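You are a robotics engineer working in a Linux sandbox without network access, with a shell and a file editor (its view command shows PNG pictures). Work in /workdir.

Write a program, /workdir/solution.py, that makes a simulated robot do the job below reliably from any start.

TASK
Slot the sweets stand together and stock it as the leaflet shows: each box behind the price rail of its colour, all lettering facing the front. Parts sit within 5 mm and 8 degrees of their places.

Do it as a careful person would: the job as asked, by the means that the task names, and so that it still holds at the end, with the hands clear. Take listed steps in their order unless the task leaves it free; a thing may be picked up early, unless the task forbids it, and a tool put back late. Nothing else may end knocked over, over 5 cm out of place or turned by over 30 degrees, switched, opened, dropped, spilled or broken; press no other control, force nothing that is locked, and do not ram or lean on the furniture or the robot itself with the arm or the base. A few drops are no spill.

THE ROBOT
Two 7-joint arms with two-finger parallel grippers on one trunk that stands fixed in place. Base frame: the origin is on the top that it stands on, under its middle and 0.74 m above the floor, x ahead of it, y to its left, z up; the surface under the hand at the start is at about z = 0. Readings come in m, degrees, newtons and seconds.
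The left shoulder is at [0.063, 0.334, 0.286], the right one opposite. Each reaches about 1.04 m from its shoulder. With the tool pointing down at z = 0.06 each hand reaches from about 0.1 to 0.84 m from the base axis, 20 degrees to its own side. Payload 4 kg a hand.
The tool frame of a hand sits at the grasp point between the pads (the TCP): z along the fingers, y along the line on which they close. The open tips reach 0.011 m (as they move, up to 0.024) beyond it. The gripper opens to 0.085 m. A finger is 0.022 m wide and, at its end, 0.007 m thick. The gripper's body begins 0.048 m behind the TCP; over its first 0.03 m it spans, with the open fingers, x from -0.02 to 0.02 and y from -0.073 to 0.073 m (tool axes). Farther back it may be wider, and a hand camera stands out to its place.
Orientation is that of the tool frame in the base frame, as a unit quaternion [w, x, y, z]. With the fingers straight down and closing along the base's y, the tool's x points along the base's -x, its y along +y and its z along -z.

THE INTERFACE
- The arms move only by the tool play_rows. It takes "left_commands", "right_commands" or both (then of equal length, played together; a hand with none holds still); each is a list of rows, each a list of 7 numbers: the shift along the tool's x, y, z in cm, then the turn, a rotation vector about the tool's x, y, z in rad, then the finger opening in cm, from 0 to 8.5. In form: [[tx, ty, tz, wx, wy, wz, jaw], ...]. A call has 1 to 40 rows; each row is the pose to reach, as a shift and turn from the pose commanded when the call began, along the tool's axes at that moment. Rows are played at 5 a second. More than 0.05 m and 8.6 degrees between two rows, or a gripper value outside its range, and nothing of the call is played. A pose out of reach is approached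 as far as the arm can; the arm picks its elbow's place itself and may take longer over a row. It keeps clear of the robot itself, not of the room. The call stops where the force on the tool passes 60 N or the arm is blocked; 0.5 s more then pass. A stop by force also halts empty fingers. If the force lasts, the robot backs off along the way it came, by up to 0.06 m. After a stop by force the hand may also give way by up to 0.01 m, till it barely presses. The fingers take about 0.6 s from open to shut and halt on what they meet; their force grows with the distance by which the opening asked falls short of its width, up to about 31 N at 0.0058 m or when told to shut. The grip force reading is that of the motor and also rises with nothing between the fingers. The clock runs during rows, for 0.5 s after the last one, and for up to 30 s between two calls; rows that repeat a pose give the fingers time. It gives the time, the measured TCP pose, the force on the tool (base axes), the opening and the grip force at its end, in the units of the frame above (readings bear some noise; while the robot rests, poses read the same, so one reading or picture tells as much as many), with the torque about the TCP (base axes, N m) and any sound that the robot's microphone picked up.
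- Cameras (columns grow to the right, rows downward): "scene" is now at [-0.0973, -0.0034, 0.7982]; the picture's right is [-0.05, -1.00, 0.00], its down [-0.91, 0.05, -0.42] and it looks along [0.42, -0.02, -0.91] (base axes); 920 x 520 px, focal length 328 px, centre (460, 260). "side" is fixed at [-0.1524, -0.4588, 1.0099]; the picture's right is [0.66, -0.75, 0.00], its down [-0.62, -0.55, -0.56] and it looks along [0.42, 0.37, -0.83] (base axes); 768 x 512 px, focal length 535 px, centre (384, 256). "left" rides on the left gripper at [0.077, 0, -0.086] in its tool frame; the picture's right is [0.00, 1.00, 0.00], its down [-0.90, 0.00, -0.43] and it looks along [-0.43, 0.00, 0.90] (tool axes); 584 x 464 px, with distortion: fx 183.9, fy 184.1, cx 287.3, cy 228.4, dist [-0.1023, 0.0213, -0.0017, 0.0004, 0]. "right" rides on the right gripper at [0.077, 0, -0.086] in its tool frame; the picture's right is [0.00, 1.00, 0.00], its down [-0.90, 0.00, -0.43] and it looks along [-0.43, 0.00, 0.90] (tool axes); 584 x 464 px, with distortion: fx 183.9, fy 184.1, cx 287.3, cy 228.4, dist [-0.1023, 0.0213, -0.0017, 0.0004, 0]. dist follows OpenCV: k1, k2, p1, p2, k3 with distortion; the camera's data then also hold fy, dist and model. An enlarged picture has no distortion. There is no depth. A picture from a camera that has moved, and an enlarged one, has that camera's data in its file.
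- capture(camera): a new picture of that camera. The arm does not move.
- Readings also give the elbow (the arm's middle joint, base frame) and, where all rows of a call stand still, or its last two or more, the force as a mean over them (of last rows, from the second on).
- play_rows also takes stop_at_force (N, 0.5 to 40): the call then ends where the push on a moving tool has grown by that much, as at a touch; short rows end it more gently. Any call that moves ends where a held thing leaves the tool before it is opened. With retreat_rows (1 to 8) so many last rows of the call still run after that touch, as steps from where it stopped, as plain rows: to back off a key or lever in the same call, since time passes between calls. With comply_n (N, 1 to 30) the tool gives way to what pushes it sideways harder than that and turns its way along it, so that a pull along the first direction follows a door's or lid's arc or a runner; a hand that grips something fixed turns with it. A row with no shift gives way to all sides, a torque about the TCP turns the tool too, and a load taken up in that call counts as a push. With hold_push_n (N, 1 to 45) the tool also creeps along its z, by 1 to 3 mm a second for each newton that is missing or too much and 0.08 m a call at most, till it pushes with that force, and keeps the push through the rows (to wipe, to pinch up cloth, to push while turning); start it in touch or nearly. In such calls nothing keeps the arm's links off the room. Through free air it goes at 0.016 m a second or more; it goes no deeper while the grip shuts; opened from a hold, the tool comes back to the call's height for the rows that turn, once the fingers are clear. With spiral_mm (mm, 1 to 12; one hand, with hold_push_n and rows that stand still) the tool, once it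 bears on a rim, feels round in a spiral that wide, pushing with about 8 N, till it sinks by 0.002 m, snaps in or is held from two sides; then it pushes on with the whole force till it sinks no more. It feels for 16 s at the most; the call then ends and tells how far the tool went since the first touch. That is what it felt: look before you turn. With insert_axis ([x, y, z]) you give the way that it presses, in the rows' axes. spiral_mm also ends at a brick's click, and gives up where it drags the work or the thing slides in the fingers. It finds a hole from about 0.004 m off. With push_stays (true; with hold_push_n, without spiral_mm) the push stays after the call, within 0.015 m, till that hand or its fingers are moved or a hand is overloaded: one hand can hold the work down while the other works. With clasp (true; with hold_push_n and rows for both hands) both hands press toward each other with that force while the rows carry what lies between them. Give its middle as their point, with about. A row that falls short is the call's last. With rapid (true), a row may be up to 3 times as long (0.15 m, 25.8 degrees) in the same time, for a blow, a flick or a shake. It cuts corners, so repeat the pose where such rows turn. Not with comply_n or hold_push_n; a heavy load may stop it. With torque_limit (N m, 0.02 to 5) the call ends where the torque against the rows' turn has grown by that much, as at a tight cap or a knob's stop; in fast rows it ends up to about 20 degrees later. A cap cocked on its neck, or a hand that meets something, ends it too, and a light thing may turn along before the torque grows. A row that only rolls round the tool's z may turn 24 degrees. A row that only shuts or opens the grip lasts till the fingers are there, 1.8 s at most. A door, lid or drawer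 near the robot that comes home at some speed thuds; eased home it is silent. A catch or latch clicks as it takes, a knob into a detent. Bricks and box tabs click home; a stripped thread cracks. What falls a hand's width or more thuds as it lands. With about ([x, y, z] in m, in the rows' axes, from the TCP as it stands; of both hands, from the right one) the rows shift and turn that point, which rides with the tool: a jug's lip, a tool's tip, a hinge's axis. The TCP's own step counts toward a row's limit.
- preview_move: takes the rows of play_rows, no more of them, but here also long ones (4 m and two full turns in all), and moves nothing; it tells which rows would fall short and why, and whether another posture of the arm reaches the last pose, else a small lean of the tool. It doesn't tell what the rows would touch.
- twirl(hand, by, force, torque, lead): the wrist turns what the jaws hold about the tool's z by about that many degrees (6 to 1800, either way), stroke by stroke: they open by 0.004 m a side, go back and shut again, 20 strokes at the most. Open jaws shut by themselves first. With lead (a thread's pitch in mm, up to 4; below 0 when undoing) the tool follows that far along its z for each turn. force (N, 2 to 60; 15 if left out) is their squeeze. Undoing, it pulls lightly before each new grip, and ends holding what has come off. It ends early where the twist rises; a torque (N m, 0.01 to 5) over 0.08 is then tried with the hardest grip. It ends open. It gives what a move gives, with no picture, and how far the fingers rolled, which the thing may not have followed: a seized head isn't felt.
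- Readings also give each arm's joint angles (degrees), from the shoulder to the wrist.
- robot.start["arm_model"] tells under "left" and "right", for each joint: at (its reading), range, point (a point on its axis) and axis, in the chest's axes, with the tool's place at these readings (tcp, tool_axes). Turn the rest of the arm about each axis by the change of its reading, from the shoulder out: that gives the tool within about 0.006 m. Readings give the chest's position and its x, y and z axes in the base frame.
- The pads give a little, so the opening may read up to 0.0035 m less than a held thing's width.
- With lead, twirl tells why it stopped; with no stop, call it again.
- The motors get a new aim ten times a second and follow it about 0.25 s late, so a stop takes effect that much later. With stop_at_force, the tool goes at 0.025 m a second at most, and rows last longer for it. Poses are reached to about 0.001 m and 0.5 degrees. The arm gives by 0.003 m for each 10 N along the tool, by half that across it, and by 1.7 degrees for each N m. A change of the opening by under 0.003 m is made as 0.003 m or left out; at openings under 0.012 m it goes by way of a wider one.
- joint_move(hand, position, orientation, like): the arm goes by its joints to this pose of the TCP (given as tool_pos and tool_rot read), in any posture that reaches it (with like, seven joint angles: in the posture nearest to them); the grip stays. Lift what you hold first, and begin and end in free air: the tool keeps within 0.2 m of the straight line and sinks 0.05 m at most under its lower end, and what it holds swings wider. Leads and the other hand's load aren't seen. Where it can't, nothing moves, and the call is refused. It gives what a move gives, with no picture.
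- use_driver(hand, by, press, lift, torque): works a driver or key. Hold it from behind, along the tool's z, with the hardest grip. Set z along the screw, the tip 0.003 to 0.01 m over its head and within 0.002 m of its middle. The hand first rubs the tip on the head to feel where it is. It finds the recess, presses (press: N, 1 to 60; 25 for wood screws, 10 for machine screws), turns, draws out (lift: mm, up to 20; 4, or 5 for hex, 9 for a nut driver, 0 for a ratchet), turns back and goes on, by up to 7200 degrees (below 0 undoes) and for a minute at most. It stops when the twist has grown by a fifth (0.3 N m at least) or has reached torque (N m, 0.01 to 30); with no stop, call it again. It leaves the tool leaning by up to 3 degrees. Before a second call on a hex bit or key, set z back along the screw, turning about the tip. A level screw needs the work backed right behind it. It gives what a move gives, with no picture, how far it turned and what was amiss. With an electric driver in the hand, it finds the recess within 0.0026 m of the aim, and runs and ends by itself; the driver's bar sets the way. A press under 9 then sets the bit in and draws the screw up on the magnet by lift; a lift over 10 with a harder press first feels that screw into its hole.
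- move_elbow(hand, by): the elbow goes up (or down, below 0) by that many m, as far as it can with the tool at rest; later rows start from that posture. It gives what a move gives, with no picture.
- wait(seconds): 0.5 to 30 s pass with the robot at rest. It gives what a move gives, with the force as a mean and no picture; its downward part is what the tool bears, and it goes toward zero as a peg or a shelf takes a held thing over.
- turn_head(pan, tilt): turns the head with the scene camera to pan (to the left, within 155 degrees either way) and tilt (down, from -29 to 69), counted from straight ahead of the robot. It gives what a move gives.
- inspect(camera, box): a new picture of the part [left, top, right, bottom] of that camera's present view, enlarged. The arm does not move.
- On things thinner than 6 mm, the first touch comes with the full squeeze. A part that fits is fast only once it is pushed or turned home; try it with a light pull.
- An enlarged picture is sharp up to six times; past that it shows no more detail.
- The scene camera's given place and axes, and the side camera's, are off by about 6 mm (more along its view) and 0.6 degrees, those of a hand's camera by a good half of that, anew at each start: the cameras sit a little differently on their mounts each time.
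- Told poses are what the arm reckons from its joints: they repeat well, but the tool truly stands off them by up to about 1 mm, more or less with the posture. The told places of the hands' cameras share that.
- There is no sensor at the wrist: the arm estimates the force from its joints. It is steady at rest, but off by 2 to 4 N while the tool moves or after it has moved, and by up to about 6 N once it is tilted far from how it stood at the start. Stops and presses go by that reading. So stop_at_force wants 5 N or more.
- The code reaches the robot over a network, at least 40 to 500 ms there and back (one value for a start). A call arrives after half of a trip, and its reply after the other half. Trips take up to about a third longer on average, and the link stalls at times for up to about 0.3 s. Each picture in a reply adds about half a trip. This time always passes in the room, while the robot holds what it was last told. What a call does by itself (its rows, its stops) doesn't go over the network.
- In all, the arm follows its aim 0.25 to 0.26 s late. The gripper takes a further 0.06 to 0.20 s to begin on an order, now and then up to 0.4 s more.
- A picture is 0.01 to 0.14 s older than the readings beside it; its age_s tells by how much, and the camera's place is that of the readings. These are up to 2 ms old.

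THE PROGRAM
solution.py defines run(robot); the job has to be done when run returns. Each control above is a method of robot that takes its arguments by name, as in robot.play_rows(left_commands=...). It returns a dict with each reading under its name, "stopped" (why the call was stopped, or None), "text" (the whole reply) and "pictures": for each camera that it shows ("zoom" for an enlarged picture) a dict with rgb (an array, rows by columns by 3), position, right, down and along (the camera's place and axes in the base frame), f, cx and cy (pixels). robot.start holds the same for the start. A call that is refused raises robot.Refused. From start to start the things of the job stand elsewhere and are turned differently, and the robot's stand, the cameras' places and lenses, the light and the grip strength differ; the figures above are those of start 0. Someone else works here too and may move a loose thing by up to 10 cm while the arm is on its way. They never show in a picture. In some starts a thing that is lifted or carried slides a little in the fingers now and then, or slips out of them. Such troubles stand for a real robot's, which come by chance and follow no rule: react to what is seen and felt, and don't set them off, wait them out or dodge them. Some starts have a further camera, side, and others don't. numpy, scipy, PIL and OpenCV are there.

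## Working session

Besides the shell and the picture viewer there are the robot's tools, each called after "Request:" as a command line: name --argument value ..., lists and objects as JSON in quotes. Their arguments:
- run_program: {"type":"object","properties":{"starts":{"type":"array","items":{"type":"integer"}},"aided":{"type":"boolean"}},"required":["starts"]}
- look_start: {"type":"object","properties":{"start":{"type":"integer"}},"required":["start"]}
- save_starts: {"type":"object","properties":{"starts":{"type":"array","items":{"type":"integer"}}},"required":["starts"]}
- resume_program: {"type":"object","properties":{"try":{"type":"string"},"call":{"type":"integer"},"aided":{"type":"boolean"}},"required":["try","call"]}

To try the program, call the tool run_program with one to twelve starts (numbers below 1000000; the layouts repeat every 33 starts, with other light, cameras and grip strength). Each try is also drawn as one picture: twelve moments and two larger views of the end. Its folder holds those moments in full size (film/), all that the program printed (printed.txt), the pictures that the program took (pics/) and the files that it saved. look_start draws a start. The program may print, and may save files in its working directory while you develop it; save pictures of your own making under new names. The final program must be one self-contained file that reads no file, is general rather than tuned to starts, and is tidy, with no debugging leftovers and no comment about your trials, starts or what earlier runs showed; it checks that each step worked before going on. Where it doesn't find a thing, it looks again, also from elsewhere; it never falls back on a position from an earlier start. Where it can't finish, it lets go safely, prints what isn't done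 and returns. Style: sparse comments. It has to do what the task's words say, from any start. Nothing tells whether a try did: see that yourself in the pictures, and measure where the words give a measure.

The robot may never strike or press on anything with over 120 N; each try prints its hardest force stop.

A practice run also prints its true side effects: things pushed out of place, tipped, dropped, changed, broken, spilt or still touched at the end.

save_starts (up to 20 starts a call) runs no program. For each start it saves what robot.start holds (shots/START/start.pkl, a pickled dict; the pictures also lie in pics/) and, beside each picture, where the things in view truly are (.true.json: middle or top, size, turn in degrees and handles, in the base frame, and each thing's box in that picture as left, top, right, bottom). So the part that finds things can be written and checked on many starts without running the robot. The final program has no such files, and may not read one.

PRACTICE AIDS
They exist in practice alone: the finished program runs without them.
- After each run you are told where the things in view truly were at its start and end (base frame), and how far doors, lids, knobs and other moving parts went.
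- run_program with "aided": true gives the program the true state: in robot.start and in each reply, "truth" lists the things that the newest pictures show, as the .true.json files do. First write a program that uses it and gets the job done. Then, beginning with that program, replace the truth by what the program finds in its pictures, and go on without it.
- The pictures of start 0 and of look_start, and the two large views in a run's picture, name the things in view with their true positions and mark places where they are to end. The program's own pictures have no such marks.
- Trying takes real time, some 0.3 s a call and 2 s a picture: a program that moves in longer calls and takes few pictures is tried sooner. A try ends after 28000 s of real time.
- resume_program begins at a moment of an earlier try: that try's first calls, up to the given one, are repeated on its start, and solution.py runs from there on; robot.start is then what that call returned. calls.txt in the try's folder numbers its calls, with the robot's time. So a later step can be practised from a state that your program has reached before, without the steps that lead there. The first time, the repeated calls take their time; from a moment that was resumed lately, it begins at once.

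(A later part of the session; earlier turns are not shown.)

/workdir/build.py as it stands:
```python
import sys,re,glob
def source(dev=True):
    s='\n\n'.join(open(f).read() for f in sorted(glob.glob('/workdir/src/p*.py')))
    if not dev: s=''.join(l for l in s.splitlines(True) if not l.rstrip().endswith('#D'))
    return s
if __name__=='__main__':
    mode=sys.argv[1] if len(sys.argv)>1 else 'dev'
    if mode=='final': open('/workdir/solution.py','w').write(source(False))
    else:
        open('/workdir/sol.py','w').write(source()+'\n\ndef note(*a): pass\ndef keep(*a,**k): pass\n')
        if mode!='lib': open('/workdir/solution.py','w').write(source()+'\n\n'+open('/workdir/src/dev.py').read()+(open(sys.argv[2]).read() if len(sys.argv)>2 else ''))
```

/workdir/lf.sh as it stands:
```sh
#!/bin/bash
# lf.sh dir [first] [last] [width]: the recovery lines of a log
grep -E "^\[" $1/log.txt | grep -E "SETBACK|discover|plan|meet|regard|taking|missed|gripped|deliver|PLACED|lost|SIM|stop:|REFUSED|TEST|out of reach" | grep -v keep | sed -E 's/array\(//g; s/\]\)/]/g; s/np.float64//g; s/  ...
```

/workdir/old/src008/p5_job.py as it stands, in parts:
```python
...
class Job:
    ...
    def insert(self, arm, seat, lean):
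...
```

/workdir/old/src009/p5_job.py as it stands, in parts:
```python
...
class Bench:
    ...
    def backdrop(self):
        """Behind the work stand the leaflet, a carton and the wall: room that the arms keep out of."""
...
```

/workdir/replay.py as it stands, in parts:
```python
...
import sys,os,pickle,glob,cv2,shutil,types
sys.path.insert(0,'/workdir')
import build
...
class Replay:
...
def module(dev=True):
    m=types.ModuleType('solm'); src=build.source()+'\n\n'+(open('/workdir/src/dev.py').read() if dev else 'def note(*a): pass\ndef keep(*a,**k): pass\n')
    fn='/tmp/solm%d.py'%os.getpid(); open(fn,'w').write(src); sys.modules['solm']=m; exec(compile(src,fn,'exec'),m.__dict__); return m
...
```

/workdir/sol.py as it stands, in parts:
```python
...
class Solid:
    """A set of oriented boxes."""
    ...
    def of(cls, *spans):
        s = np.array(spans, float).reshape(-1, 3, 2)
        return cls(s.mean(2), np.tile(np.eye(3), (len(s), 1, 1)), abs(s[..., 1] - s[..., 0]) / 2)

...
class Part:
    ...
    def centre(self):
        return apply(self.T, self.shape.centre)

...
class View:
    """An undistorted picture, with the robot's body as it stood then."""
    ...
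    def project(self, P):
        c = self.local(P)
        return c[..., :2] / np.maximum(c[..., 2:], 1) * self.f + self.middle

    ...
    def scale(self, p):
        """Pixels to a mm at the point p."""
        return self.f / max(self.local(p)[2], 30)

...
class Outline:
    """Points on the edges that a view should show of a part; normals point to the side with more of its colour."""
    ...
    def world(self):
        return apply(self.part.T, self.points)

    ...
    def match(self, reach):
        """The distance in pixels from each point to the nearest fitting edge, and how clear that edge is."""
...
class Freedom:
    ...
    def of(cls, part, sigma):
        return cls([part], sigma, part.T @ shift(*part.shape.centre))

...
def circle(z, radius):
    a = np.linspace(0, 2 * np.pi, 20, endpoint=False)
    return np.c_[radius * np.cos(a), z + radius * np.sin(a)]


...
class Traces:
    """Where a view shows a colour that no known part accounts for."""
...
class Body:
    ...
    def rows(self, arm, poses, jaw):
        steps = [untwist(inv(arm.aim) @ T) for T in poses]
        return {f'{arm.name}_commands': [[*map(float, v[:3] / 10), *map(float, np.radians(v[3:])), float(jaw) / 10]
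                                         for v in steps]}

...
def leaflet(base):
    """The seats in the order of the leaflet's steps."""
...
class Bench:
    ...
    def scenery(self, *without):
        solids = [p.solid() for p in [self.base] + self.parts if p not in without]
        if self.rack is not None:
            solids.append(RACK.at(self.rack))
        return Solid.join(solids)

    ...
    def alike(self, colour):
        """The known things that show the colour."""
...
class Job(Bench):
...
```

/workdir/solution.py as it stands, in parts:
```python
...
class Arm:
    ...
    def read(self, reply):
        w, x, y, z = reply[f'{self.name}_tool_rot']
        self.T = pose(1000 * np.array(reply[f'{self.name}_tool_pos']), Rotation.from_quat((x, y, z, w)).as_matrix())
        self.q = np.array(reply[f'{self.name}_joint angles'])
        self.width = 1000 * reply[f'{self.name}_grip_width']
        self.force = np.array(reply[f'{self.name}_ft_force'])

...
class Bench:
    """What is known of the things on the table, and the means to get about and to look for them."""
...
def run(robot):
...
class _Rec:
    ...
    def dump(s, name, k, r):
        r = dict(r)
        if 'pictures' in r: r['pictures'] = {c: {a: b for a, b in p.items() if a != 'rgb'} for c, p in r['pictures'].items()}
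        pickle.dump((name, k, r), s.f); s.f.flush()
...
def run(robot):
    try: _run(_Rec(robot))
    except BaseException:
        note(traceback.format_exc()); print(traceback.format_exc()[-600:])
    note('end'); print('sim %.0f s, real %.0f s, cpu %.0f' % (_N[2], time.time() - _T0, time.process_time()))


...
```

```bash
cd /workdir && mkdir -p cases && cat > cases_make.py <<'EOF'
"""python3 cases_make.py runs/DIR srcfile: replays a run with the program that made it and stores each discover call"""
import sys,os,pickle,types,copy,numpy as np
sys.path.insert(0,'/workdir')
import replay
d=os.path.abspath(sys.argv[1]); src=open(sys.argv[2]).read(); name=os.path.basename(d)
R=replay.Replay(d); os.makedirs('/tmp/rp_'+name,exist_ok=True); os.chdir('/tmp/rp_'+name)
m=types.ModuleType('solm'); sys.modules['solm']=m; exec(compile(src,'/tmp/src_'+name+'.py','exec'),m.__dict__)
m.keep=lambda *a,**k:None
orig=m.Bench.discover; n=[0]
def vdump(v): return dict(told=v.told,T=v.T,f=v.f,middle=v.middle,size=v.size,hands=(v.hands.c,v.hands.R,v.hands.h),arms=v.arms,rgb=v.rgb.astype(np.float16))
def disc(self,kind,colour,views,P,likely,*a,**k):
    st=dict(call=m._N[0],kind=kind,colour=colour,P=P,likely=likely,base=self.base.T,rack=self.rack,clutter=self.clutter,vacated=self.vacated,
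      parts=[(p.kind,p.colour,p.T,p.seat and self.seats.index(p.seat),p.stray) for p in self.parts],views=[vdump(v) for v in views],backdrop=(self.backdrop.c,self.backdrop.R,self.backdrop.h))
    r=orig(self,kind,colour,views,P,likely,*a,**k); st['result']=r and r.T; n[0]+=1
    pickle.dump(st,open('/workdir/cases/%s_%03d_%d.pkl'%(name,m._N[0],n[0]),'wb')); return r
m.Bench.discover=disc
m.run(R)
EOF
cp solution.py old/sol012.py
(python3 cases_make.py runs/012_start66 old/sol012.py > /tmp/a66.txt 2>&1; python3 cases_make.py runs/012_start77 old/sol012.py > /tmp/a77.txt 2>&1) & (python3 cases_make.py runs/012_start69 old/sol012.py > /tmp/a69.txt 2>&1;  python3 cases_make.py runs/012_start73 old/sol012.py > /tmp/a73.txt 2>&1) & 
sleep 5; ./lf.sh runs/012_start66 1 140 170 | cut -c1-170
```

```text
[26] plan left side right cost 8.1 at [363 -361 5 0 0 -90] G [23 0 99] [0.26 0 -0.97] [-1 0 -0.3] 8 24 0 25 
[33] gripped 8.2 [-1.4 0.7 1.1] [0.26 0.01 -0.27 0.06 0.01 0.09]
[39] deliver [1 0.1 8 0 ]
[48] PLACED left side [0.26 0.3 -1.81 0.16 0.32 0.17] 0.81
[48] plan right side right cost 12.7 at [318 -361 5 0 0 -91] G [28 0 101] [0.26 0 -0.97] [-1 0 -0.3] 8 24 0 25 
[55] gripped 8.2 [-1.4 2.1 1 ] [-0.1 0.26 0.15 -0.14 -0.1 0.01]
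[57] TEST drop tan side 0.51 [357 -270 167]
[59] SETBACK the tan side slipped out of the right hand
[61] lost tan side [354 -260 171]
[68] discover side tan [([449, -183, 26], (0.4), 260), ([585, -436, 97], (0.09), 19)]
[68] discover side tan [([378, -224, 7], (0.24), 38), ([540, -363, 154], (0.15), 35)]
[74] discover side tan [([204, 620, 158], (0.09), 15), ([163, 517, 213], (0.08), 20)]
[74] discover side tan [([226, 609, 171], (0.08), 19), ([164, 504, 195], (0.03), 8)]
[83] discover side tan [([453, -185, 15], (0.67), 409), ([408, -232, 104], (0.14), 77)]
[89] discover side tan [([444, -187, 14], (0.18), 95), ([453, -185, 15], (0.81), 531)]
[91] plan right side left cost 14.4 at [376 -249 21 -85 43 -36] G [-35 -14 33] [0 1 0] [1 0 0] 66 80 0 25 RELAY
[99] gripped 65.9 [1.9 1.6 2 ] [-0.07 0.1 0.17 -0 0.12 -0.04]
[101] meet 70 2.4 [19 2 0 113 -54 39 -149] [-3 -6 0 105 -49 79 31]
[102] REFUSED joint_move it found no way there; nothing moved
[105] taking [28 0 101] [0.26 0 -0.97] [-1 0 -0.3] 8
[107] regard [-0.67 -0.16 1 -0.21 0.24 0.06] [-0.01 0.74 -2.34 -0.02 -0.17 0.13] [0.87 118 0.89 172.52]
[111] gripped 8.2 [0.4 0.1 0 ] [0.07 0.18 0.11 0.09 -0.15 0.26]
[117] deliver [0.8 0.2 8 0 ]
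[125] PLACED right side [0.56 0.65 -0.71 0.02 -0.11 0.06] 0.78
[128] plan lowest shelf right cost 2.0 at [218 295 11 0 0 13] G [0 0 18] [0 0 -1] [0 1 0] 56 70 0 25 
[136] gripped 56.2 [-2.2 0.6 -0.4] [-0.09 -0.06 0.07 -0 0.12 0.1 ]
[141] deliver [1.2 0.3 8 0 ]
[148] PLACED lowest shelf [-0.19 0 -0.02 0.01 0.17 0.1 ] 0.99
[148] plan middle shelf right cost 3.9 at [306 285 11 0 0 -173] G [0 0 18] [0 0 -1] [0 -1 0] 56 70 0 25 
[156] gripped 56.2 [-1.7 0.9 -0.5] [0.37 0.04 -0.23 0.1 -0.06 0.14]
[162] deliver [1.3 0.2 8 0 ]
[169] PLACED middle shelf [-0.26 -0.59 0.14 -0.03 0.04 -0.19] 1.0
[169] plan top shelf right cost 5.8 at [394 335 11 -0 -0 13] G [0 -5 19] [0 0.26 -0.97] [0 1 0.3] 56 70 0 25 
[177] gripped 56.2 [-0.1 -0.2 -0.1] [-0.25 0.13 0.12 0.09 0.26 -0.13]
[179] TEST drop white shelf 0.17 [393 335 178]
[181] SETBACK the white shelf slipped out of the right hand
[183] lost white shelf [388 356 183]
[191] discover shelf white [([575, 387, 67], (0.12), 23), ([354, 325, 19], (0.79), 166), ([581, 219, 91], (0.29), 46)]
[197] discover shelf white [([355, 324, 18], (0.87), 181), ([487, 312, 98], (0.32), 63), ([481, 398, 152], (0.18), 16)]
[199] plan top shelf right cost 5.5 at [355 324 24 -179 -20 -1] G [0 24 -9] [0 0 1] [0 -1 0] 56 70 0 25 RELAY
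[207] gripped 56.2 [-1.9 -0.3 0.8] [-0.46 0.29 0.2 -0.3 -0.01 0.21]
[209] meet 227 2.1 [1 31 0 122 -89 93 29] [-18 31 0 120 -76 95 -152]
[212] taking [0 -18 18] [0 0 -1] [0 1 0] 56
[214] regard [-0.95 -0.3 -1.38 0.27 -0.14 -0.46] [-0.22 0.68 -0.65 0.01 0.03 0.14] [0.11 2.6 0.62 127.79]
[214] regard [-1.37 -0.2 -2.15 0.38 -0.7 -0.26] [-0.18 0.58 -0.76 0.01 0.03 -0.07] [0.09 7.92 0.98 50.94]
[214] regard [-0.91 -0.05 -1.34 0.49 -0.74 -0.34] [-0.65 0.42 -1.55 0 0.07 -0.01] [0.09 8.66 0.98 50.96]
[214] regard [-0.95 -0.28 -1.39 0.41 -0.13 -0.47] [-0.22 0.75 -0.62 0.02 0.02 0.13] [0.11 2.61 1 200.2 ]
[216] meet 229 1.3 [1 30 0 122 -89 93 28] [-18 31 0 119 -76 95 28]
[217] taking [0 18 18] [0 0 -1] [0 1 0] 56
[219] regard [-0.14 -0.48 0.3 0.24 0.32 -0.25] [-0.01 0.37 -0.6 0.02 0.05 0.21] [0.11 2.42 0.91 187.81]
[219] regard [-0.34 -0.33 0.56 -0.27 -0.02 -0.09] [0.01 0.23 -0.88 -0 0.06 0.1 ] [0.08 7.72 0.64 33.45]
[219] regard [-0.51 -0.34 0.4 -0.15 0.06 -0.13] [0.19 0.27 -0.77 -0 0.04 0.11] [0.09 8.21 0.64 33.25]
[219] regard [-0.22 -0.48 0.17 -0.01 0.37 -0.3 ] [-0.03 0.21 -0.64 0.01 0.06 0.18] [0.14 3.25 0.58 114.67]
[223] gripped 56.2 [1.4 0.4 -0.7] [-0.1 -0.1 0.3 -0.09 -0.09 0.13]
[230] deliver [1.8 0.3 8 0 ]
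[237] PLACED top shelf [0.22 0.17 0.04 -0 0.03 -0.04] 0.99
[239] plan header left cost 3.9 at [276 -360 4 0 -3 -1] G [0 6 51] [0 -0.26 -0.97] [0 -1 0.3] 5 22 0 25 
[247] gripped 4.7 [0.5 -0.2 -1.6] [0.07 0.38 -0.21 0.16 0.02 0.16]
[249] TEST drop yellow header 0.38 [367 -282 185]
[251] SETBACK the yellow header slipped out of the left hand
[253] lost yellow header [373 -286 189]
[263] discover header yellow [([314, -281, 19], (0.73), 231)]
[269] discover header yellow [([315, -281, 19], (0.77), 259)]
[271] plan header left cost 11.2 at [346 -276 19 7 -90 7] G [16 24 31] [-1 0 0] [0 -1 0] 62 76 0 25 RELAY
[279] gripped 62.0 [0.4 -1 -1.1] [0.02 0.37 -0.24 -0.01 -0.05 -0.18]
[281] meet 57 2.3 [12 29 0 97 -54 95 -9] [-22 36 -40 80 -32 91 143]
[284] taking [0 -30 52] [0 0 -1] [0 1 0] 5
[286] regard [-0.25 0.81 0.32 -0.17 0.43 0.31] [-0.47 -0.03 -1.85 0.01 0.07 -0 ] [0.79 38 0.83 39.62]
[290] gripped 5.1 [0.8 -1.6 3.5] [0.33 0.23 -0.1 0.12 0 -0.19]
[297] deliver [2.2 0.3 8 0 ]
[300] stop: play_rows stopped in row 10 (right hand): the force on the tool changed by as much as was asked; the commanded pose now lies on the row's line, as far along a
[307] stop: play_rows stopped in row 11 (right hand): the force on the tool changed by as much as was asked; the commanded pose now lies on the row's line, as far along a
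[313] stop: play_rows stopped in row 12 (right hand): the force on the tool changed by as much as was asked; the commanded pose now lies on the row's line, as far along a
[319] stop: play_rows stopped in row 12 (right hand): the force on the tool changed by as much as was asked; the commanded pose now lies on the row's line, as far along a
[325] stop: play_rows stopped in row 13 (right hand): the force on the tool changed by as much as was asked; the commanded pose now lies on the row's line, as far along a
[331] stop: play_rows stopped in row 12 (right hand): the force on the tool changed by as much as was asked; the commanded pose now lies on the row's line, as far along a
[343] PLACED header [1.72 0.05 -0.68 -0.02 -1.21 -0.01] 0.96
[345] plan blue rail left cost 29.7 at [146 -362 10 0 2 -0] G [0 89 35] [0 -0.71 -0.71] [0 0.7 -0.7] 4 20 0 25 
[354] gripped 3.9 [1.9 0.4 -0.9] [-0.1 -0.04 0.06 -0.06 -0.02 -0.17]
[360] deliver [2.7 0.3 1.9 0 ]
[367] PLACED blue rail [0.26 -0.43 -0.56 0.05 0.02 -0 ] 0.91
[367] plan green rail left cost 9.5 at [234 -363 9 0 -1 -1] G [0 20 36] [0 0 -1] [0 -1 0] 4 20 0 25 
[375] gripped 3.9 [0.2 0.5 -1.3] [0.69 0.46 -0.01 -0.07 0.09 0.04]
[379] deliver [0.7 0.1 2.2 0 ]
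[386] PLACED green rail [1.2 -0.71 0.49 0.09 -3.36 0.02] 0.93
[386] plan red rail left cost 10.6 at [189 -361 10 0 3 -1] G [0 20 36] [0 0 -1] [0 -1 0] 4 20 0 25 
[393] gripped 3.9 [0.4 2 -0.5] [-0.05 0.16 0.22 -0.08 0.09 -0.19]
[395] TEST drop red rail 0.32 [227 -302 100]
[397] SETBACK the red rail slipped out of the left hand
[399] lost red rail [244 -313 105]
[408] discover rail red [([225, -303, 34], (0.84), 132)]
[414] discover rail red [([226, -304, 29], (0.85), 139)]
[416] plan red rail left cost 4.9 at [226 -304 16 0 -0 -3] G [0 0 36] [0 0 -1] [0 -1 0] 4 20 0 25 
[424] gripped 3.9 [1.4 0.8 0.3] [0.51 0.3 0.2 -0.08 -0.03 0.15]
[428] deliver [0.5 0.1 3.4 0 ]
[435] PLACED red rail [-0.73 -0.88 0.23 0.06 0.92 0.06] 0.88
[438] plan left blue box right cost 3.2 at [197 58 0 -0 -0 2] G [0 0 50] [0 0 -1] [-1 0 0] 40 54 0 25 
[446] gripped 39.8 [-1.2 -0.5 0.9] [-0.04 -0.12 -0.11 0.08 -0.09 -0.07]
[448] TEST drop blue box 0.2 [217 65 105]
[450] SETBACK the blue box slipped out of the right hand
[452] lost blue box [224 63 110]
[463] discover box blue [([221, 64, 28], (0.72), 81), ([218, 63, 34], (0.44), 37)]
[469] discover box blue [([220, 64, 27], (0.36), 38)]
[475] discover box blue [([221, 64, 28], (0.85), 107)]
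[481] discover box blue [([223, 62, 40], (0.31), 31)]
[489] discover box blue []
[489] discover box blue []
[497] discover box blue [([221, 64, 28], (0.89), 127)]
[508] discover box blue [([222, 62, 28], (0.9), 99)]
[510] plan left blue box right cost 3.2 at [222 62 0 -0 -0 1] G [0 0 50] [0 0 -1] [-1 0 0] 40 54 0 25 
[518] gripped 39.8 [-1.2 0.3 0.9] [-0.05 0.24 0.25 0.11 0 0.19]
[523] deliver [2.6 0.3 7.2 0 ]
[529] PLACED left blue box [0.29 -0.27 0.66 -0.24 0.03 -0.23] 1.0
[532] plan middle blue box left cost 15.8 at [109 -28 -0 0 -0 -4] G [11 0 47] [-0.5 0 -0.87] [0.9 0 -0.5] 40 54 0 25 
[540] gripped 39.8 [0.3 1.1 2 ] [-0.01 0.12 0.18 0.28 -0.19 0.1 ]
[545] deliver [2.5 0.4 4.6 0 ]
[551] PLACED middle blue box [0.31 0.28 0.98 -0 0.02 0.3 ] 1.0
[551] plan ASIDE [160 49.42 0 0 0 180 ] left cost 9.2 at [210 -76 0 0 -0 179] G [0 6 59] [0 -0.26 -0.97] [0 1 -0.3] 30 44 0 25 
[559] gripped 29.6 [1.6 0.5 0.1] [0.36 -0.4 0.17 -0.06 -0.27 -0.14]
[567] plan right blue box right cost 8.6 at [160 49 0 0 0 180] G [0 0 50] [0 0 -1] [1 0 0] 40 54 0 25 
[577] gripped 39.8 [-1.9 -0.8 0.6] [-0.27 -0.26 -0.53 -0.2 0.01 0.11]
[582] deliver [2.2 0.4 5.5 0 ]
[588] PLACED right blue box [0.33 0.09 1.05 0.02 -0.07 -0.34] 1.0
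[588] plan left green box right cost 0.8 at [198 131 1 -0 0 5] G [0 0 50] [0 0 -1] [-1 0 0] 40 54 0 25 
[596] gripped 39.8 [-1.5 1.1 1.8] [-0.28 0.1 -0.03 -0.13 0.13 -0.28]
[600] deliver [0.5 0.1 8 0 ]
[606] PLACED left green box [0.68 -0.54 0.35 -0.17 0.1 -0.35] 0.94
[606] plan middle green box left cost 6.5 at [201 -133 1 0 0 7] G [0 0 50] [0 0 -1] [-1 0 0] 40 54 0 25 
[615] gripped 39.8 [2.2 -0.2 -0.2] [0.08 -0.18 0.14 -0.14 -0.2 0.15]
[617] TEST drop green box 0.43 [223 -126 143]
[619] SETBACK the green box slipped out of the left hand
[621] lost green box [226 -129 147]
[630] discover box green [([225, -122, 27], (0.42), 49)]
[630] discover box green [([226, -119, 27], (0.52), 54)]
[638] discover box green [([223, -125, 28], (0.86), 91)]
[640] plan middle green box left cost 3.7 at [223 -125 -0 -0 0 12] G [0 0 50] [0 0 -1] [-1 0 0] 40 54 0 25 
[648] gripped 39.8 [2.7 1.1 -0.6] [-0.12 0.11 -0.06 -0.02 -0.1 -0.07]
[653] deliver [2.1 0.4 4 0 ]
[659] PLACED middle green box [-0.25 -0.25 1.34 -0.02 0.01 -0.7 ] 1.0
[661] plan right green box left cost 3.5 at [99 -104 -0 -0 -0 158] G [0 0 50] [0 0 -1] [1 0 0] 40 54 0 25 
```

```bash
cd /workdir && cat > cases.py <<'EOF'
import sys,os,pickle,glob,time,numpy as np,cv2
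sys.path.insert(0,'/workdir')
import replay
def load(m,f):
    st=pickle.load(open(f,'rb')); j=m.Job.__new__(m.Job)
    j.base=m.Part('base','yellow',st['base']); j.rack=st['rack']; j.clutter=st['clutter']; j.vacated=st['vacated']; j.seats=m.leaflet(j.base); j.parts=[]; j.last_seen={}
    j.backdrop=m.Solid(*st['backdrop'])
    class B: arms=[]
    j.body=B()
    for kind,colour,T,seat,stray in st['parts']:
        p=m.Part(kind,colour,T); p.stray=stray; j.parts.append(p)
        if seat is not None: p.seat=j.seats[seat]; p.seat.part=p
    vs=[]
    for d in st['views']:
        v=m.View.__new__(m.View); v.__dict__.update(d); v.hands=m.Solid(*d['hands']); v.rgb=d['rgb'].astype(np.float32); v.cache,v.gradients={},{}; vs.append(v)
    return j,st,vs
def draw(m,v,parts,j=None,img=None):
    im=np.clip(v.rgb[...,::-1]*105,0,255).astype(np.uint8) if img is None else img
    for p in parts:
        o=m.Outline(v,p,j.scenery(p) if j else m.Solid.of())
        if not len(o.points): continue
        off,clear=o.match(1.); near=(abs(off)<max(1.,.7*v.scale(p.centre())))&(clear>.25)
        for uv,k in zip(v.project(o.world()),near): cv2.circle(im,tuple(np.int32(uv*16)),28,(255,255,0) if k else (255,0,255),-1,cv2.LINE_AA,4)
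    return im
def sheet(rows,w=480,h=380,name='/workdir/m.png'):
    out=[]
    n=max(len(r) for r in rows)
    for r in rows:
        line=[]
        for im in r+[np.zeros((h,w,3),np.uint8)]*(n-len(r)):
            s=min(w/im.shape[1],h/im.shape[0]); im=cv2.resize(im,None,fx=s,fy=s,interpolation=cv2.INTER_AREA); c=np.zeros((h,w,3),np.uint8); c[:im.shape[0],:im.shape[1]]=im[:h,:w]; line.append(c)
        out.append(np.hstack(line))
    cv2.imwrite(name,np.vstack(out))
EOF
sleep 200; ls cases; cat /tmp/a*.txt
```

```text
012_start66_068_1.pkl
012_start66_068_2.pkl
012_start66_074_3.pkl
012_start66_074_4.pkl
012_start66_083_5.pkl
012_start66_089_6.pkl
012_start66_191_7.pkl
012_start66_197_8.pkl
012_start66_263_9.pkl
012_start66_269_10.pkl
012_start66_408_11.pkl
012_start66_414_12.pkl
012_start66_463_13.pkl
012_start66_469_14.pkl
012_start66_475_15.pkl
012_start66_481_16.pkl
012_start66_489_17.pkl
012_start66_489_18.pkl
012_start66_497_19.pkl
012_start66_508_20.pkl
012_start66_630_21.pkl
012_start66_630_22.pkl
012_start66_638_23.pkl
012_start69_069_1.pkl
012_start69_069_2.pkl
012_start69_075_3.pkl
012_start69_145_4.pkl
012_start69_151_5.pkl
012_start69_157_6.pkl
012_start69_164_7.pkl
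012_start69_170_8.pkl
012_start69_170_9.pkl
012_start69_178_10.pkl
012_start69_186_11.pkl
012_start69_195_12.pkl
012_start69_195_13.pkl
012_start69_202_14.pkl
012_start69_202_15.pkl
012_start69_208_16.pkl
012_start69_216_17.pkl
012_start69_223_18.pkl
012_start69_223_19.pkl
012_start69_229_20.pkl
012_start69_235_21.pkl
012_start69_242_22.pkl
012_start69_242_23.pkl
012_start69_248_24.pkl
012_start69_248_25.pkl
012_start69_254_26.pkl
012_start69_254_27.pkl
012_start69_261_28.pkl
012_start69_261_29.pkl
012_start69_270_30.pkl
012_start69_270_31.pkl
012_start69_277_32.pkl
012_start69_277_33.pkl
012_start69_283_34.pkl
012_start69_283_35.pkl
012_start69_290_36.pkl
012_start69_290_37.pkl
012_start69_296_38.pkl
012_start69_296_39.pkl
012_start69_303_40.pkl
012_start69_303_41.pkl
012_start69_309_42.pkl
012_start69_309_43.pkl
012_start69_315_44.pkl
012_start69_315_45.pkl
012_start69_322_46.pkl
012_start69_322_47.pkl
012_start69_332_48.pkl
012_start69_332_49.pkl
012_start69_339_50.pkl
012_start69_339_51.pkl
012_start69_345_52.pkl
012_start69_345_53.pkl
012_start69_352_54.pkl
012_start69_352_55.pkl
012_start69_358_56.pkl
012_start69_358_57.pkl
012_start69_365_58.pkl
012_start69_371_59.pkl
012_start69_377_60.pkl
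012_start69_377_61.pkl
012_start69_383_62.pkl
012_start69_383_63.pkl
012_start69_389_64.pkl
012_start69_389_65.pkl
012_start69_396_66.pkl
012_start69_396_67.pkl
012_start69_405_68.pkl
012_start69_405_69.pkl
012_start69_412_70.pkl
012_start69_412_71.pkl
012_start69_418_72.pkl
012_start69_418_73.pkl
012_start69_425_74.pkl
012_start69_425_75.pkl
012_start69_431_76.pkl
012_start69_431_77.pkl
012_start69_438_78.pkl
012_start69_438_79.pkl
012_start69_444_80.pkl
012_start69_444_81.pkl
012_start69_450_82.pkl
012_start69_450_83.pkl
012_start69_457_84.pkl
012_start69_457_85.pkl
012_start69_466_86.pkl
012_start69_466_87.pkl
012_start69_473_88.pkl
012_start69_473_89.pkl
012_start69_479_90.pkl
012_start69_479_91.pkl
012_start69_486_92.pkl
012_start69_486_93.pkl
012_start69_492_94.pkl
012_start69_492_95.pkl
012_start69_499_96.pkl
012_start69_499_97.pkl
012_start69_505_98.pkl
012_start69_505_99.pkl
012_start69_511_100.pkl
012_start69_511_101.pkl
012_start69_518_102.pkl
012_start69_518_103.pkl
012_start69_527_104.pkl
012_start69_527_105.pkl
012_start69_534_106.pkl
012_start69_534_107.pkl
012_start69_540_108.pkl
012_start69_540_109.pkl
012_start69_547_110.pkl
012_start69_547_111.pkl
012_start69_553_112.pkl
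012_start69_553_113.pkl
012_start69_560_114.pkl
012_start69_560_115.pkl
012_start69_566_116.pkl
012_start69_566_117.pkl
012_start69_572_118.pkl
012_start69_572_119.pkl
012_start69_579_120.pkl
012_start69_579_121.pkl
012_start69_588_122.pkl
012_start69_588_123.pkl
012_start69_595_124.pkl
012_start69_595_125.pkl
012_start69_601_126.pkl
012_start69_601_127.pkl
012_start69_608_128.pkl
012_start69_608_129.pkl
012_start69_614_130.pkl
012_start69_614_131.pkl
012_start69_621_132.pkl
012_start69_627_133.pkl
012_start69_633_134.pkl
012_start69_633_135.pkl
012_start69_639_136.pkl
012_start69_639_137.pkl
012_start69_645_138.pkl
012_start69_645_139.pkl
012_start69_652_140.pkl
012_start69_652_141.pkl
012_start69_662_142.pkl
012_start69_662_143.pkl
012_start69_669_144.pkl
012_start69_669_145.pkl
012_start69_675_146.pkl
012_start69_675_147.pkl
012_start69_682_148.pkl
012_start69_682_149.pkl
012_start69_688_150.pkl
012_start69_688_151.pkl
012_start69_695_152.pkl
012_start69_695_153.pkl
012_start69_701_154.pkl
012_start69_701_155.pkl
012_start69_707_156.pkl
012_start69_707_157.pkl
012_start69_714_158.pkl
012_start69_714_159.pkl
012_start69_725_160.pkl
012_start69_725_161.pkl
012_start69_732_162.pkl
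012_start69_732_163.pkl
012_start69_738_164.pkl
012_start69_738_165.pkl
012_start69_745_166.pkl
012_start69_745_167.pkl
012_start69_751_168.pkl
012_start69_751_169.pkl
012_start69_758_170.pkl
012_start69_758_171.pkl
012_start69_764_172.pkl
012_start69_764_173.pkl
012_start69_770_174.pkl
012_start69_770_175.pkl
012_start77_048_1.pkl
012_start77_058_2.pkl
The stand is assembled and stocked.
sim 1331 s, real 132 s, cpu 131
Not done: right side, lowest shelf, middle shelf, top shelf, header, blue rail, green rail, red rail, left blue box, middle blue box, right blue box, left green box, middle green box, right green box, left red box, middle red box, right red box. 
sim 199 s, real 39 s, cpu 37
```

```bash
cd /workdir && ./lf.sh runs/012_start69 1 200 190 | grep -A100 -m1 "TEST" | grep -vE "gripped|deliver" | head -70; echo; ./lf.sh runs/012_start73 1 200 190 | grep -vE "gripped|deliver" | head -50
```

```text
[58] TEST drop tan side 0.49 [426 -468 163]
[60] SETBACK the tan side slipped out of the right hand
[62] lost tan side [429 -467 168]
[69] discover side tan [([480, -448, 91], (0.43), 313), ([607, -650, 152], (0.09), 30), ([690, -642, 56], (0.26), 81)]
[69] discover side tan [([483, -447, 89], (0.78), 483), ([677, -621, 67], (0.23), 75), ([674, -662, 67], (0.25), 73)]
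[75] discover side tan [([483, -447, 89], (0.81), 483), ([595, -594, 129], (0.1), 32)]
[77] plan right side right cost 9.9 at [439 -464 1 -25 17 -67] G [28 0 101] [0.26 0 -0.97] [-1 0 -0.3] 8 24 0 25 
[99] PLACED right side [-0.28 0.12 -0.26 -0.15 0.15 -0.08] 0.87
[102] plan lowest shelf left cost 1.8 at [418 90 11 -1 -0 21] G [0 0 18] [0 0 -1] [0 1 0] 56 70 0 25 
[123] PLACED lowest shelf [-0 -0.04 0.26 0 0.13 -0.01] 0.99
[123] plan middle shelf left cost 2.1 at [320 43 11 0 0 6] G [0 0 18] [0 0 -1] [0 1 0] 56 70 0 25 
[134] TEST drop white shelf 0.39 [373 -57 150]
[136] SETBACK the white shelf slipped out of the left hand
[138] lost white shelf [369 -59 156]
[145] discover shelf white [([589, 162, 63], (0.33), 49), ([368, -90, 32], (0.51), 74), ([259, -38, 206], (0.37), 166)]
[151] discover shelf white [([367, -77, 33], (0.33), 48), ([342, 27, 184], (0.29), 8), ([286, -31, 163], (0.44), 22)]
[157] discover shelf white [([541, 167, 44], (0.42), 53), ([368, -53, 37], (0.97), 576), ([558, 231, 105], (0.45), 43)]
[164] discover shelf white [([367, -87, 22], (0.34), 43), ([392, 2, 211], (0.55), 33), ([363, -88, 178], (0.29), 42)]
[170] discover shelf white [([233, -900, 142], (0.02), 3), ([512, -457, 251], (0.19), 15)]
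[170] discover shelf white [([261, -904, 135], (0.01), 2), ([497, -477, 262], (0.23), 16)]
[178] discover shelf white [([369, -53, 37], (0.98), 576), ([253, -39, 227], (0.45), 35), ([337, -47, 63], (0.33), 73)]
[186] discover shelf white [([362, -73, 30], (0.31), 44)]
[195] discover shelf white [([-173, 168, 34], (0.02), 3), ([-87, 510, 43], (0.07), 9), ([-159, 171, 147], (0.02), 4)]
[195] discover shelf white [([-185, 179, 25], (0.06), 9), ([-79, 550, 64], (0.07), 8), ([-160, 164, 125], (0.03), 4)]
[202] discover shelf white [([-160, -862, 75], (0.04), 7), ([-144, -555, 22], (0.05), 8), ([-163, -521, 28], (0.05), 7)]
[202] discover shelf white [([-138, -846, 81], (0.07), 11), ([-138, -541, 57], (0.05), 9), ([-172, -518, 39], (0.07), 11)]
[208] discover shelf white [([624, 217, 50], (0.14), 30), ([368, -53, 38], (0.96), 582), ([490, 121, 185], (0.29), 50)]
[216] discover shelf white [([359, -99, 35], (0.29), 38)]
[223] discover shelf white [([530, -860, 132], (0.03), 3), ([576, -591, 104], (0.33), 69), ([535, -702, 191], (0.14), 26)]
[223] discover shelf white [([424, -838, 97], (0.02), 2), ([578, -592, 112], (0.28), 58), ([480, -708, 208], (0.08), 16)]
[229] discover shelf white [([874, -454, 20], (0.01), 3), ([368, -53, 38], (0.92), 432), ([670, -559, 158], (0.22), 35)]
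[235] discover shelf white [([368, -54, 37], (0.97), 196), ([346, 52, 180], (0.44), 31), ([403, -27, 216], (0.44), 25)]
[235] lost green rail [326 -594 23]
[242] discover rail green []
[242] discover rail green []
[248] discover rail green []
[248] discover rail green []
[254] discover rail green []
[254] discover rail green []
[261] discover rail green []
[261] discover rail green []
[270] discover rail green []
[270] discover rail green []
[277] discover rail green []
[277] discover rail green []
[283] discover rail green []
[283] discover rail green []
[290] discover rail green []
[290] discover rail green []
[296] discover rail green []
[296] discover rail green []
[296] SETBACK a green rail is not to be found
[303] discover rail green []
[303] discover rail green []
[309] discover rail green []
[309] discover rail green []
[315] discover rail green []
[315] discover rail green []
[322] discover rail green []
[322] discover rail green []
[332] discover rail green []
[332] discover rail green []
[339] discover rail green []
[339] discover rail green []
[345] discover rail green []
[345] lost red rail [286 -611 23]
[345] discover rail green []
[352] discover rail green []
[352] discover rail green []
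[358] discover rail green []

[26] plan left side right cost 5.6 at [499 -253 6 -0 -0 -93] G [23 0 99] [0.26 0 -0.97] [-1 0 -0.3] 8 24 0 25 
[35] TEST drop tan side 0.41 [499 -253 327]
[37] SETBACK the tan side slipped out of the right hand
[39] lost tan side [492 -235 332]
[46] discover side tan [([536, -219, 108], (0.81), 545), ([525, -155, 61], (0.3), 158)]
[52] discover side tan [([535, -220, 108], (0.52), 341), ([518, -181, 11], (0.07), 21), ([528, -227, 115], (0.07), 25)]
[54] plan left side right cost 25.7 at [497 -218 15 -16 18 -88] G [91 -6 173] [0 0.26 -0.97] [0 1 0.3] 22 36 0 25 RELAY
[57] lost tan side [535 -220 108]
[57] SETBACK a part is not where it was
[64] discover side tan [([538, -220, 107], (0.73), 475), ([525, -220, 110], (0.44), 283), ([538, -198, 82], (0.1), 52)]
[70] discover side tan [([537, -220, 106], (0.79), 471), ([505, -158, 22], (0.15), 50)]
[72] plan left side left cost 24.9 at [489 -218 19 -22 23 -91] G [91 -22 161] [0 0.97 -0.26] [0 -0.3 -1 ] 22 36 0 25 RELAY
[82] meet 75 1.6 [15 4 0 113 -49 70 -56] [25 1 0 96 -26 67 -34]
[86] taking [23 0 99] [0.26 0 -0.97] [-1 0 -0.3] 8
[88] regard [0.49 0.7 -0.55 -0.09 0.32 -0.31] [0.39 -0.98 -0.45 -0.17 -0.02 -0.1 ] [0.84 157.49 0.69 138.04]
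[95] REFUSED joint_move it found no way there; nothing moved
[115] PLACED left side [0.28 0.36 -0.57 0.09 0.08 0.08] 0.81
[119] plan right side right cost 3.8 at [455 -251 5 0 0 -93] G [28 0 101] [0.26 0 -0.97] [-1 0 -0.3] 8 24 0 25 
[140] PLACED right side [-0.03 0.27 -0.43 -0.16 -0.15 -0.03] 0.83
[140] plan lowest shelf right cost 3.9 at [219 370 13 -0 -1 20] G [0 -5 19] [0 0.26 -0.97] [0 1 0.3] 56 70 0 25 
[160] PLACED lowest shelf [-0.12 -0.35 0.06 0.08 0.16 0.29] 1.0
[160] plan middle shelf left cost 6.0 at [443 336 10 0 0 14] G [0 18 18] [0 0 -1] [0 1 0] 56 70 0 25 
[182] PLACED middle shelf [0 -0.11 0.06 -0.06 -0.09 0.08] 1.0
[182] plan top shelf left cost 5.4 at [338 444 11 -1 -9 -177] G [0 -5 19] [0 0.26 -0.97] [0 -1 -0.3] 56 70 0 25 
[193] TEST drop white shelf 0.56 [334 253 259]
[195] SETBACK the white shelf slipped out of the left hand
[197] lost white shelf [345 257 263]
[204] discover shelf white [([573, 448, 64], (0.34), 60), ([384, 245, 6], (0.49), 266), ([486, 359, 173], (0.29), 46)]
[204] discover shelf white [([588, 444, 42], (0.29), 51), ([500, 239, 25], (0.35), 73), ([510, 323, 140], (0.28), 50)]
[210] discover shelf white [([553, 488, 33], (0.35), 56), ([541, 464, 47], (0.34), 51), ([496, 399, 137], (0.37), 63)]
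[210] discover shelf white [([543, 454, 42], (0.41), 63), ([550, 506, 52], (0.46), 71), ([500, 384, 144], (0.24), 35)]
[216] discover shelf white [([370, -575, 154], (0.02), 5), ([508, -251, 240], (0.39), 28), ([576, -299, 114], (0.52), 48)]
[216] discover shelf white [([374, -583, 148], (0.01), 3), ([515, -255, 238], (0.3), 18), ([562, -273, 121], (0.55), 49)]
[218] REFUSED joint_move it found no way there; nothing moved
[225] discover shelf white [([409, 245, 32], (0.48), 91), ([-70, 303, 70], (0.03), 3), ([373, 205, 215], (0.35), 56)]
[225] discover shelf white [([401, 245, 6], (0.78), 471), ([-53, 311, 95], (0.02), 3), ([375, 198, 208], (0.39), 52)]
[231] discover shelf white [([454, 244, 6], (0.51), 109), ([524, 240, 21], (0.28), 51), ([449, 249, 173], (0.24), 17)]
[233] plan top shelf right cost 5.0 at [454 244 12 128 126 0] G [0 0 -9] [0 0 1] [0 -1 0] 56 70 0 25 RELAY
[244] meet 202 2.8 [5 31 0 122 -96 85 35] [-35 35 -20 115 -67 93 -150]
[249] taking [0 36 18] [0 0 -1] [0 1 0] 56
[251] regard [0.27 -0.35 -1.07 -0.1 0.61 -0.04] [-0.01 -0.83 -0.01 0 -0 0.01] [0.04 1.29 0.2 35.72]
[251] regard [-9.62 0.27 0.76 0.64 0.58 0.26] [-0.08 -1.55 -0.86 0.02 0.03 -0.13] [0.54 48.45 0.44 23.13]
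[251] regard [-0.09 -0.95 -0.16 -0.63 -0.21 -0.13] [-0.07 -0.28 -0.99 0 0.04 0.14] [0.21 19.41 0.49 25.66]
[251] regard [0.94 -0.28 -1.34 -0.17 0.28 -0.06] [0.22 -0.87 -0.05 0.01 -0 0.01] [0.09 2.77 0.17 31.75]
[252] SETBACK the white shelf cannot be passed to the left hand
[252] SETBACK there is no place to put the white shelf down
[252] SETBACK there is no place to put the white shelf down
[252] SETBACK there is no place to put the white shelf down
[252] SETBACK there is no place to put the white shelf down
[252] SETBACK there is no place to put the white shelf down
```

```bash
cd /workdir && pkill -f cases_make.py; sleep 1; for f in cases/012_start69_*; do n=$(basename $f | cut -d_ -f3); if [ $((10#$n)) -gt 262 ]; then rm $f; fi; done; (python3 cases_make.py runs/012_start73 old/sol012.py > /tmp/a73.txt 2>&1 &) ; cat > cshow.py <<'EOF'
from cases import *
os.chdir('/tmp'); m=replay.module(False); rows=[]
for a in sys.argv[1:]:
    f=sorted(glob.glob('/workdir/cases/*'+a+'*'))[0]; j,st,vs=load(m,f)
    area=np.c_[st['P'].min(0),st['P'].max(0)][:2].ravel(); sc=j.scenery(); alike={c:j.alike(c) for c in [st['colour']]+['red']*(st['kind']=='header')}
    tr=[m.Traces(v,alike,area,sc) for v in vs]
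    rows.append([draw(m,v,[]) for v in vs])
    rows.append([np.uint8(np.clip(np.dstack([128+80*t.signs]*3)*np.where(t.depths<m.FAR,1,0)[...,None]*(0,0,-.4)+np.dstack([128+80*t.signs]*3),0,255)) for t in tr])
sheet(rows,520,330)
EOF
python3 cshow.py 69_151 69_164
```

```text
(no output)
```

View /workdir/m.png

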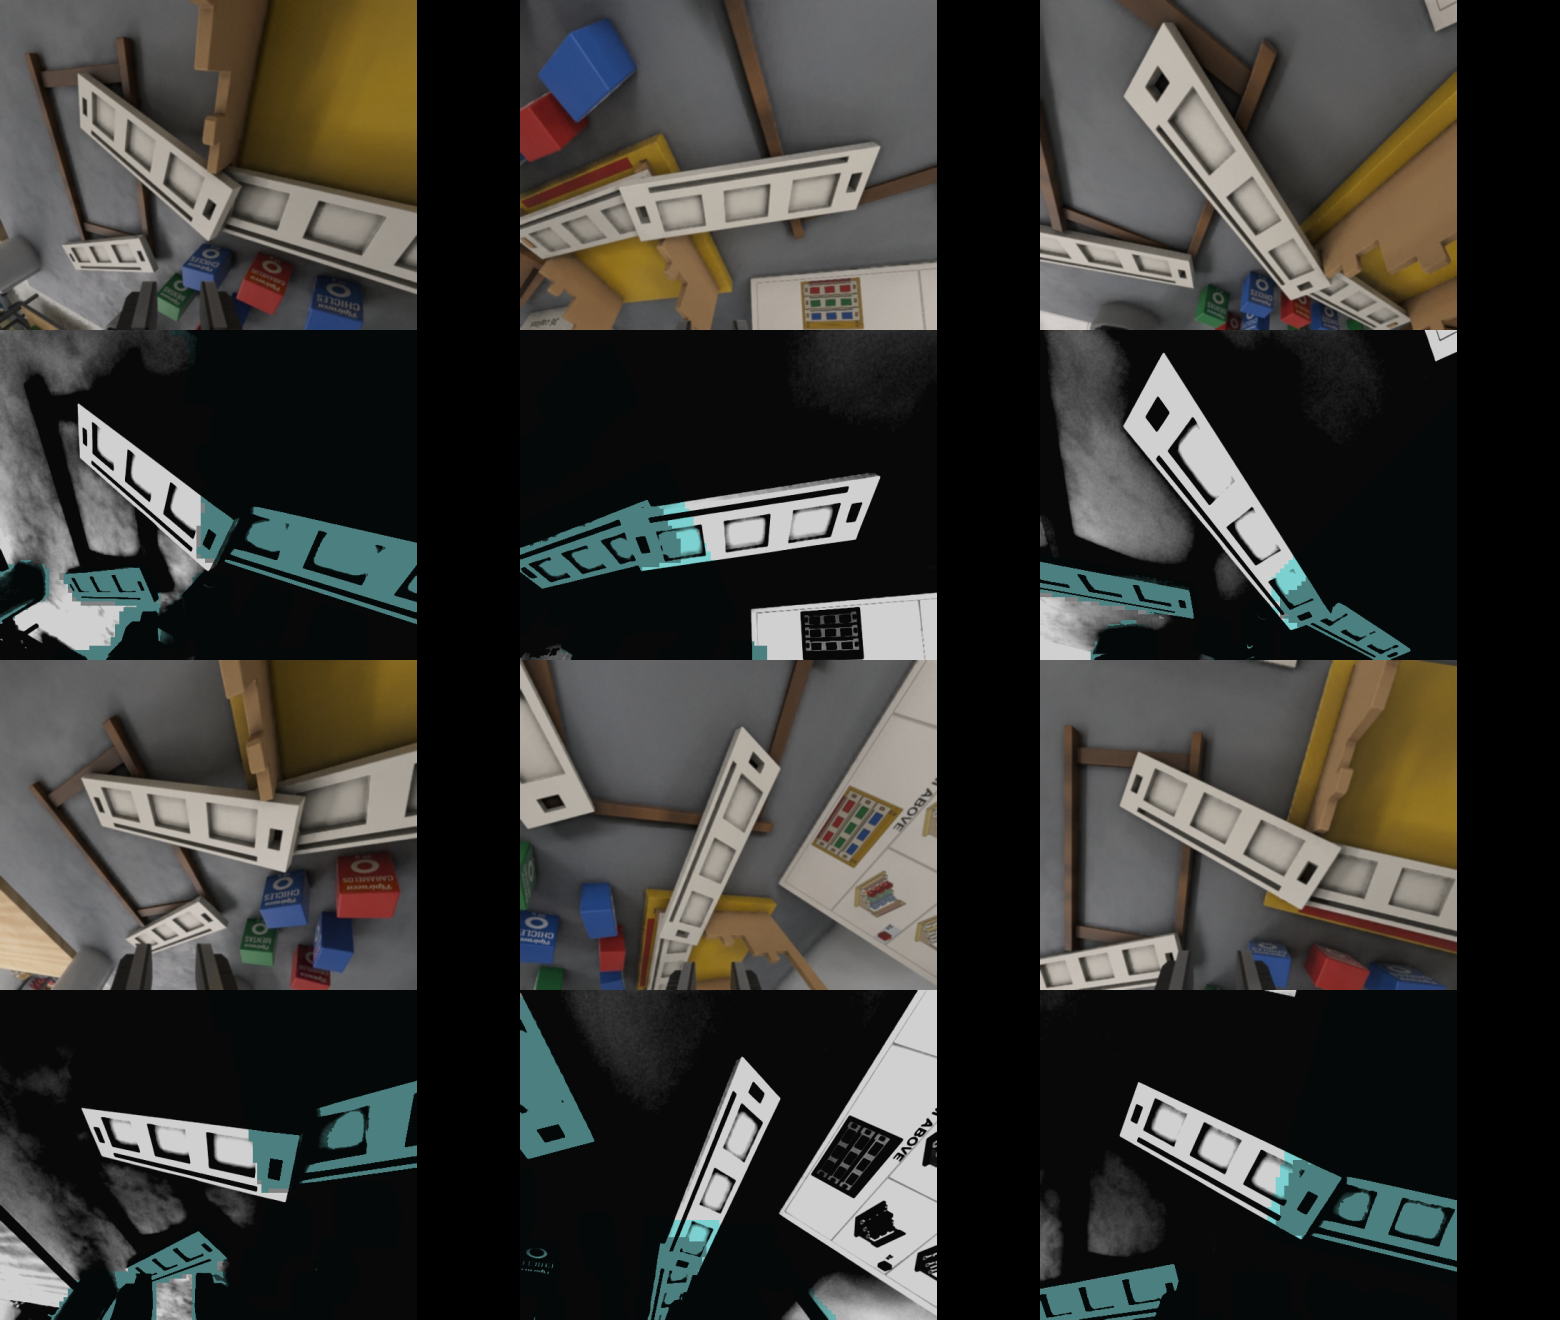

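```bash
cd /workdir && python3 cshow.py 69_242 66_469 66_068
```

```text
(no output)
```

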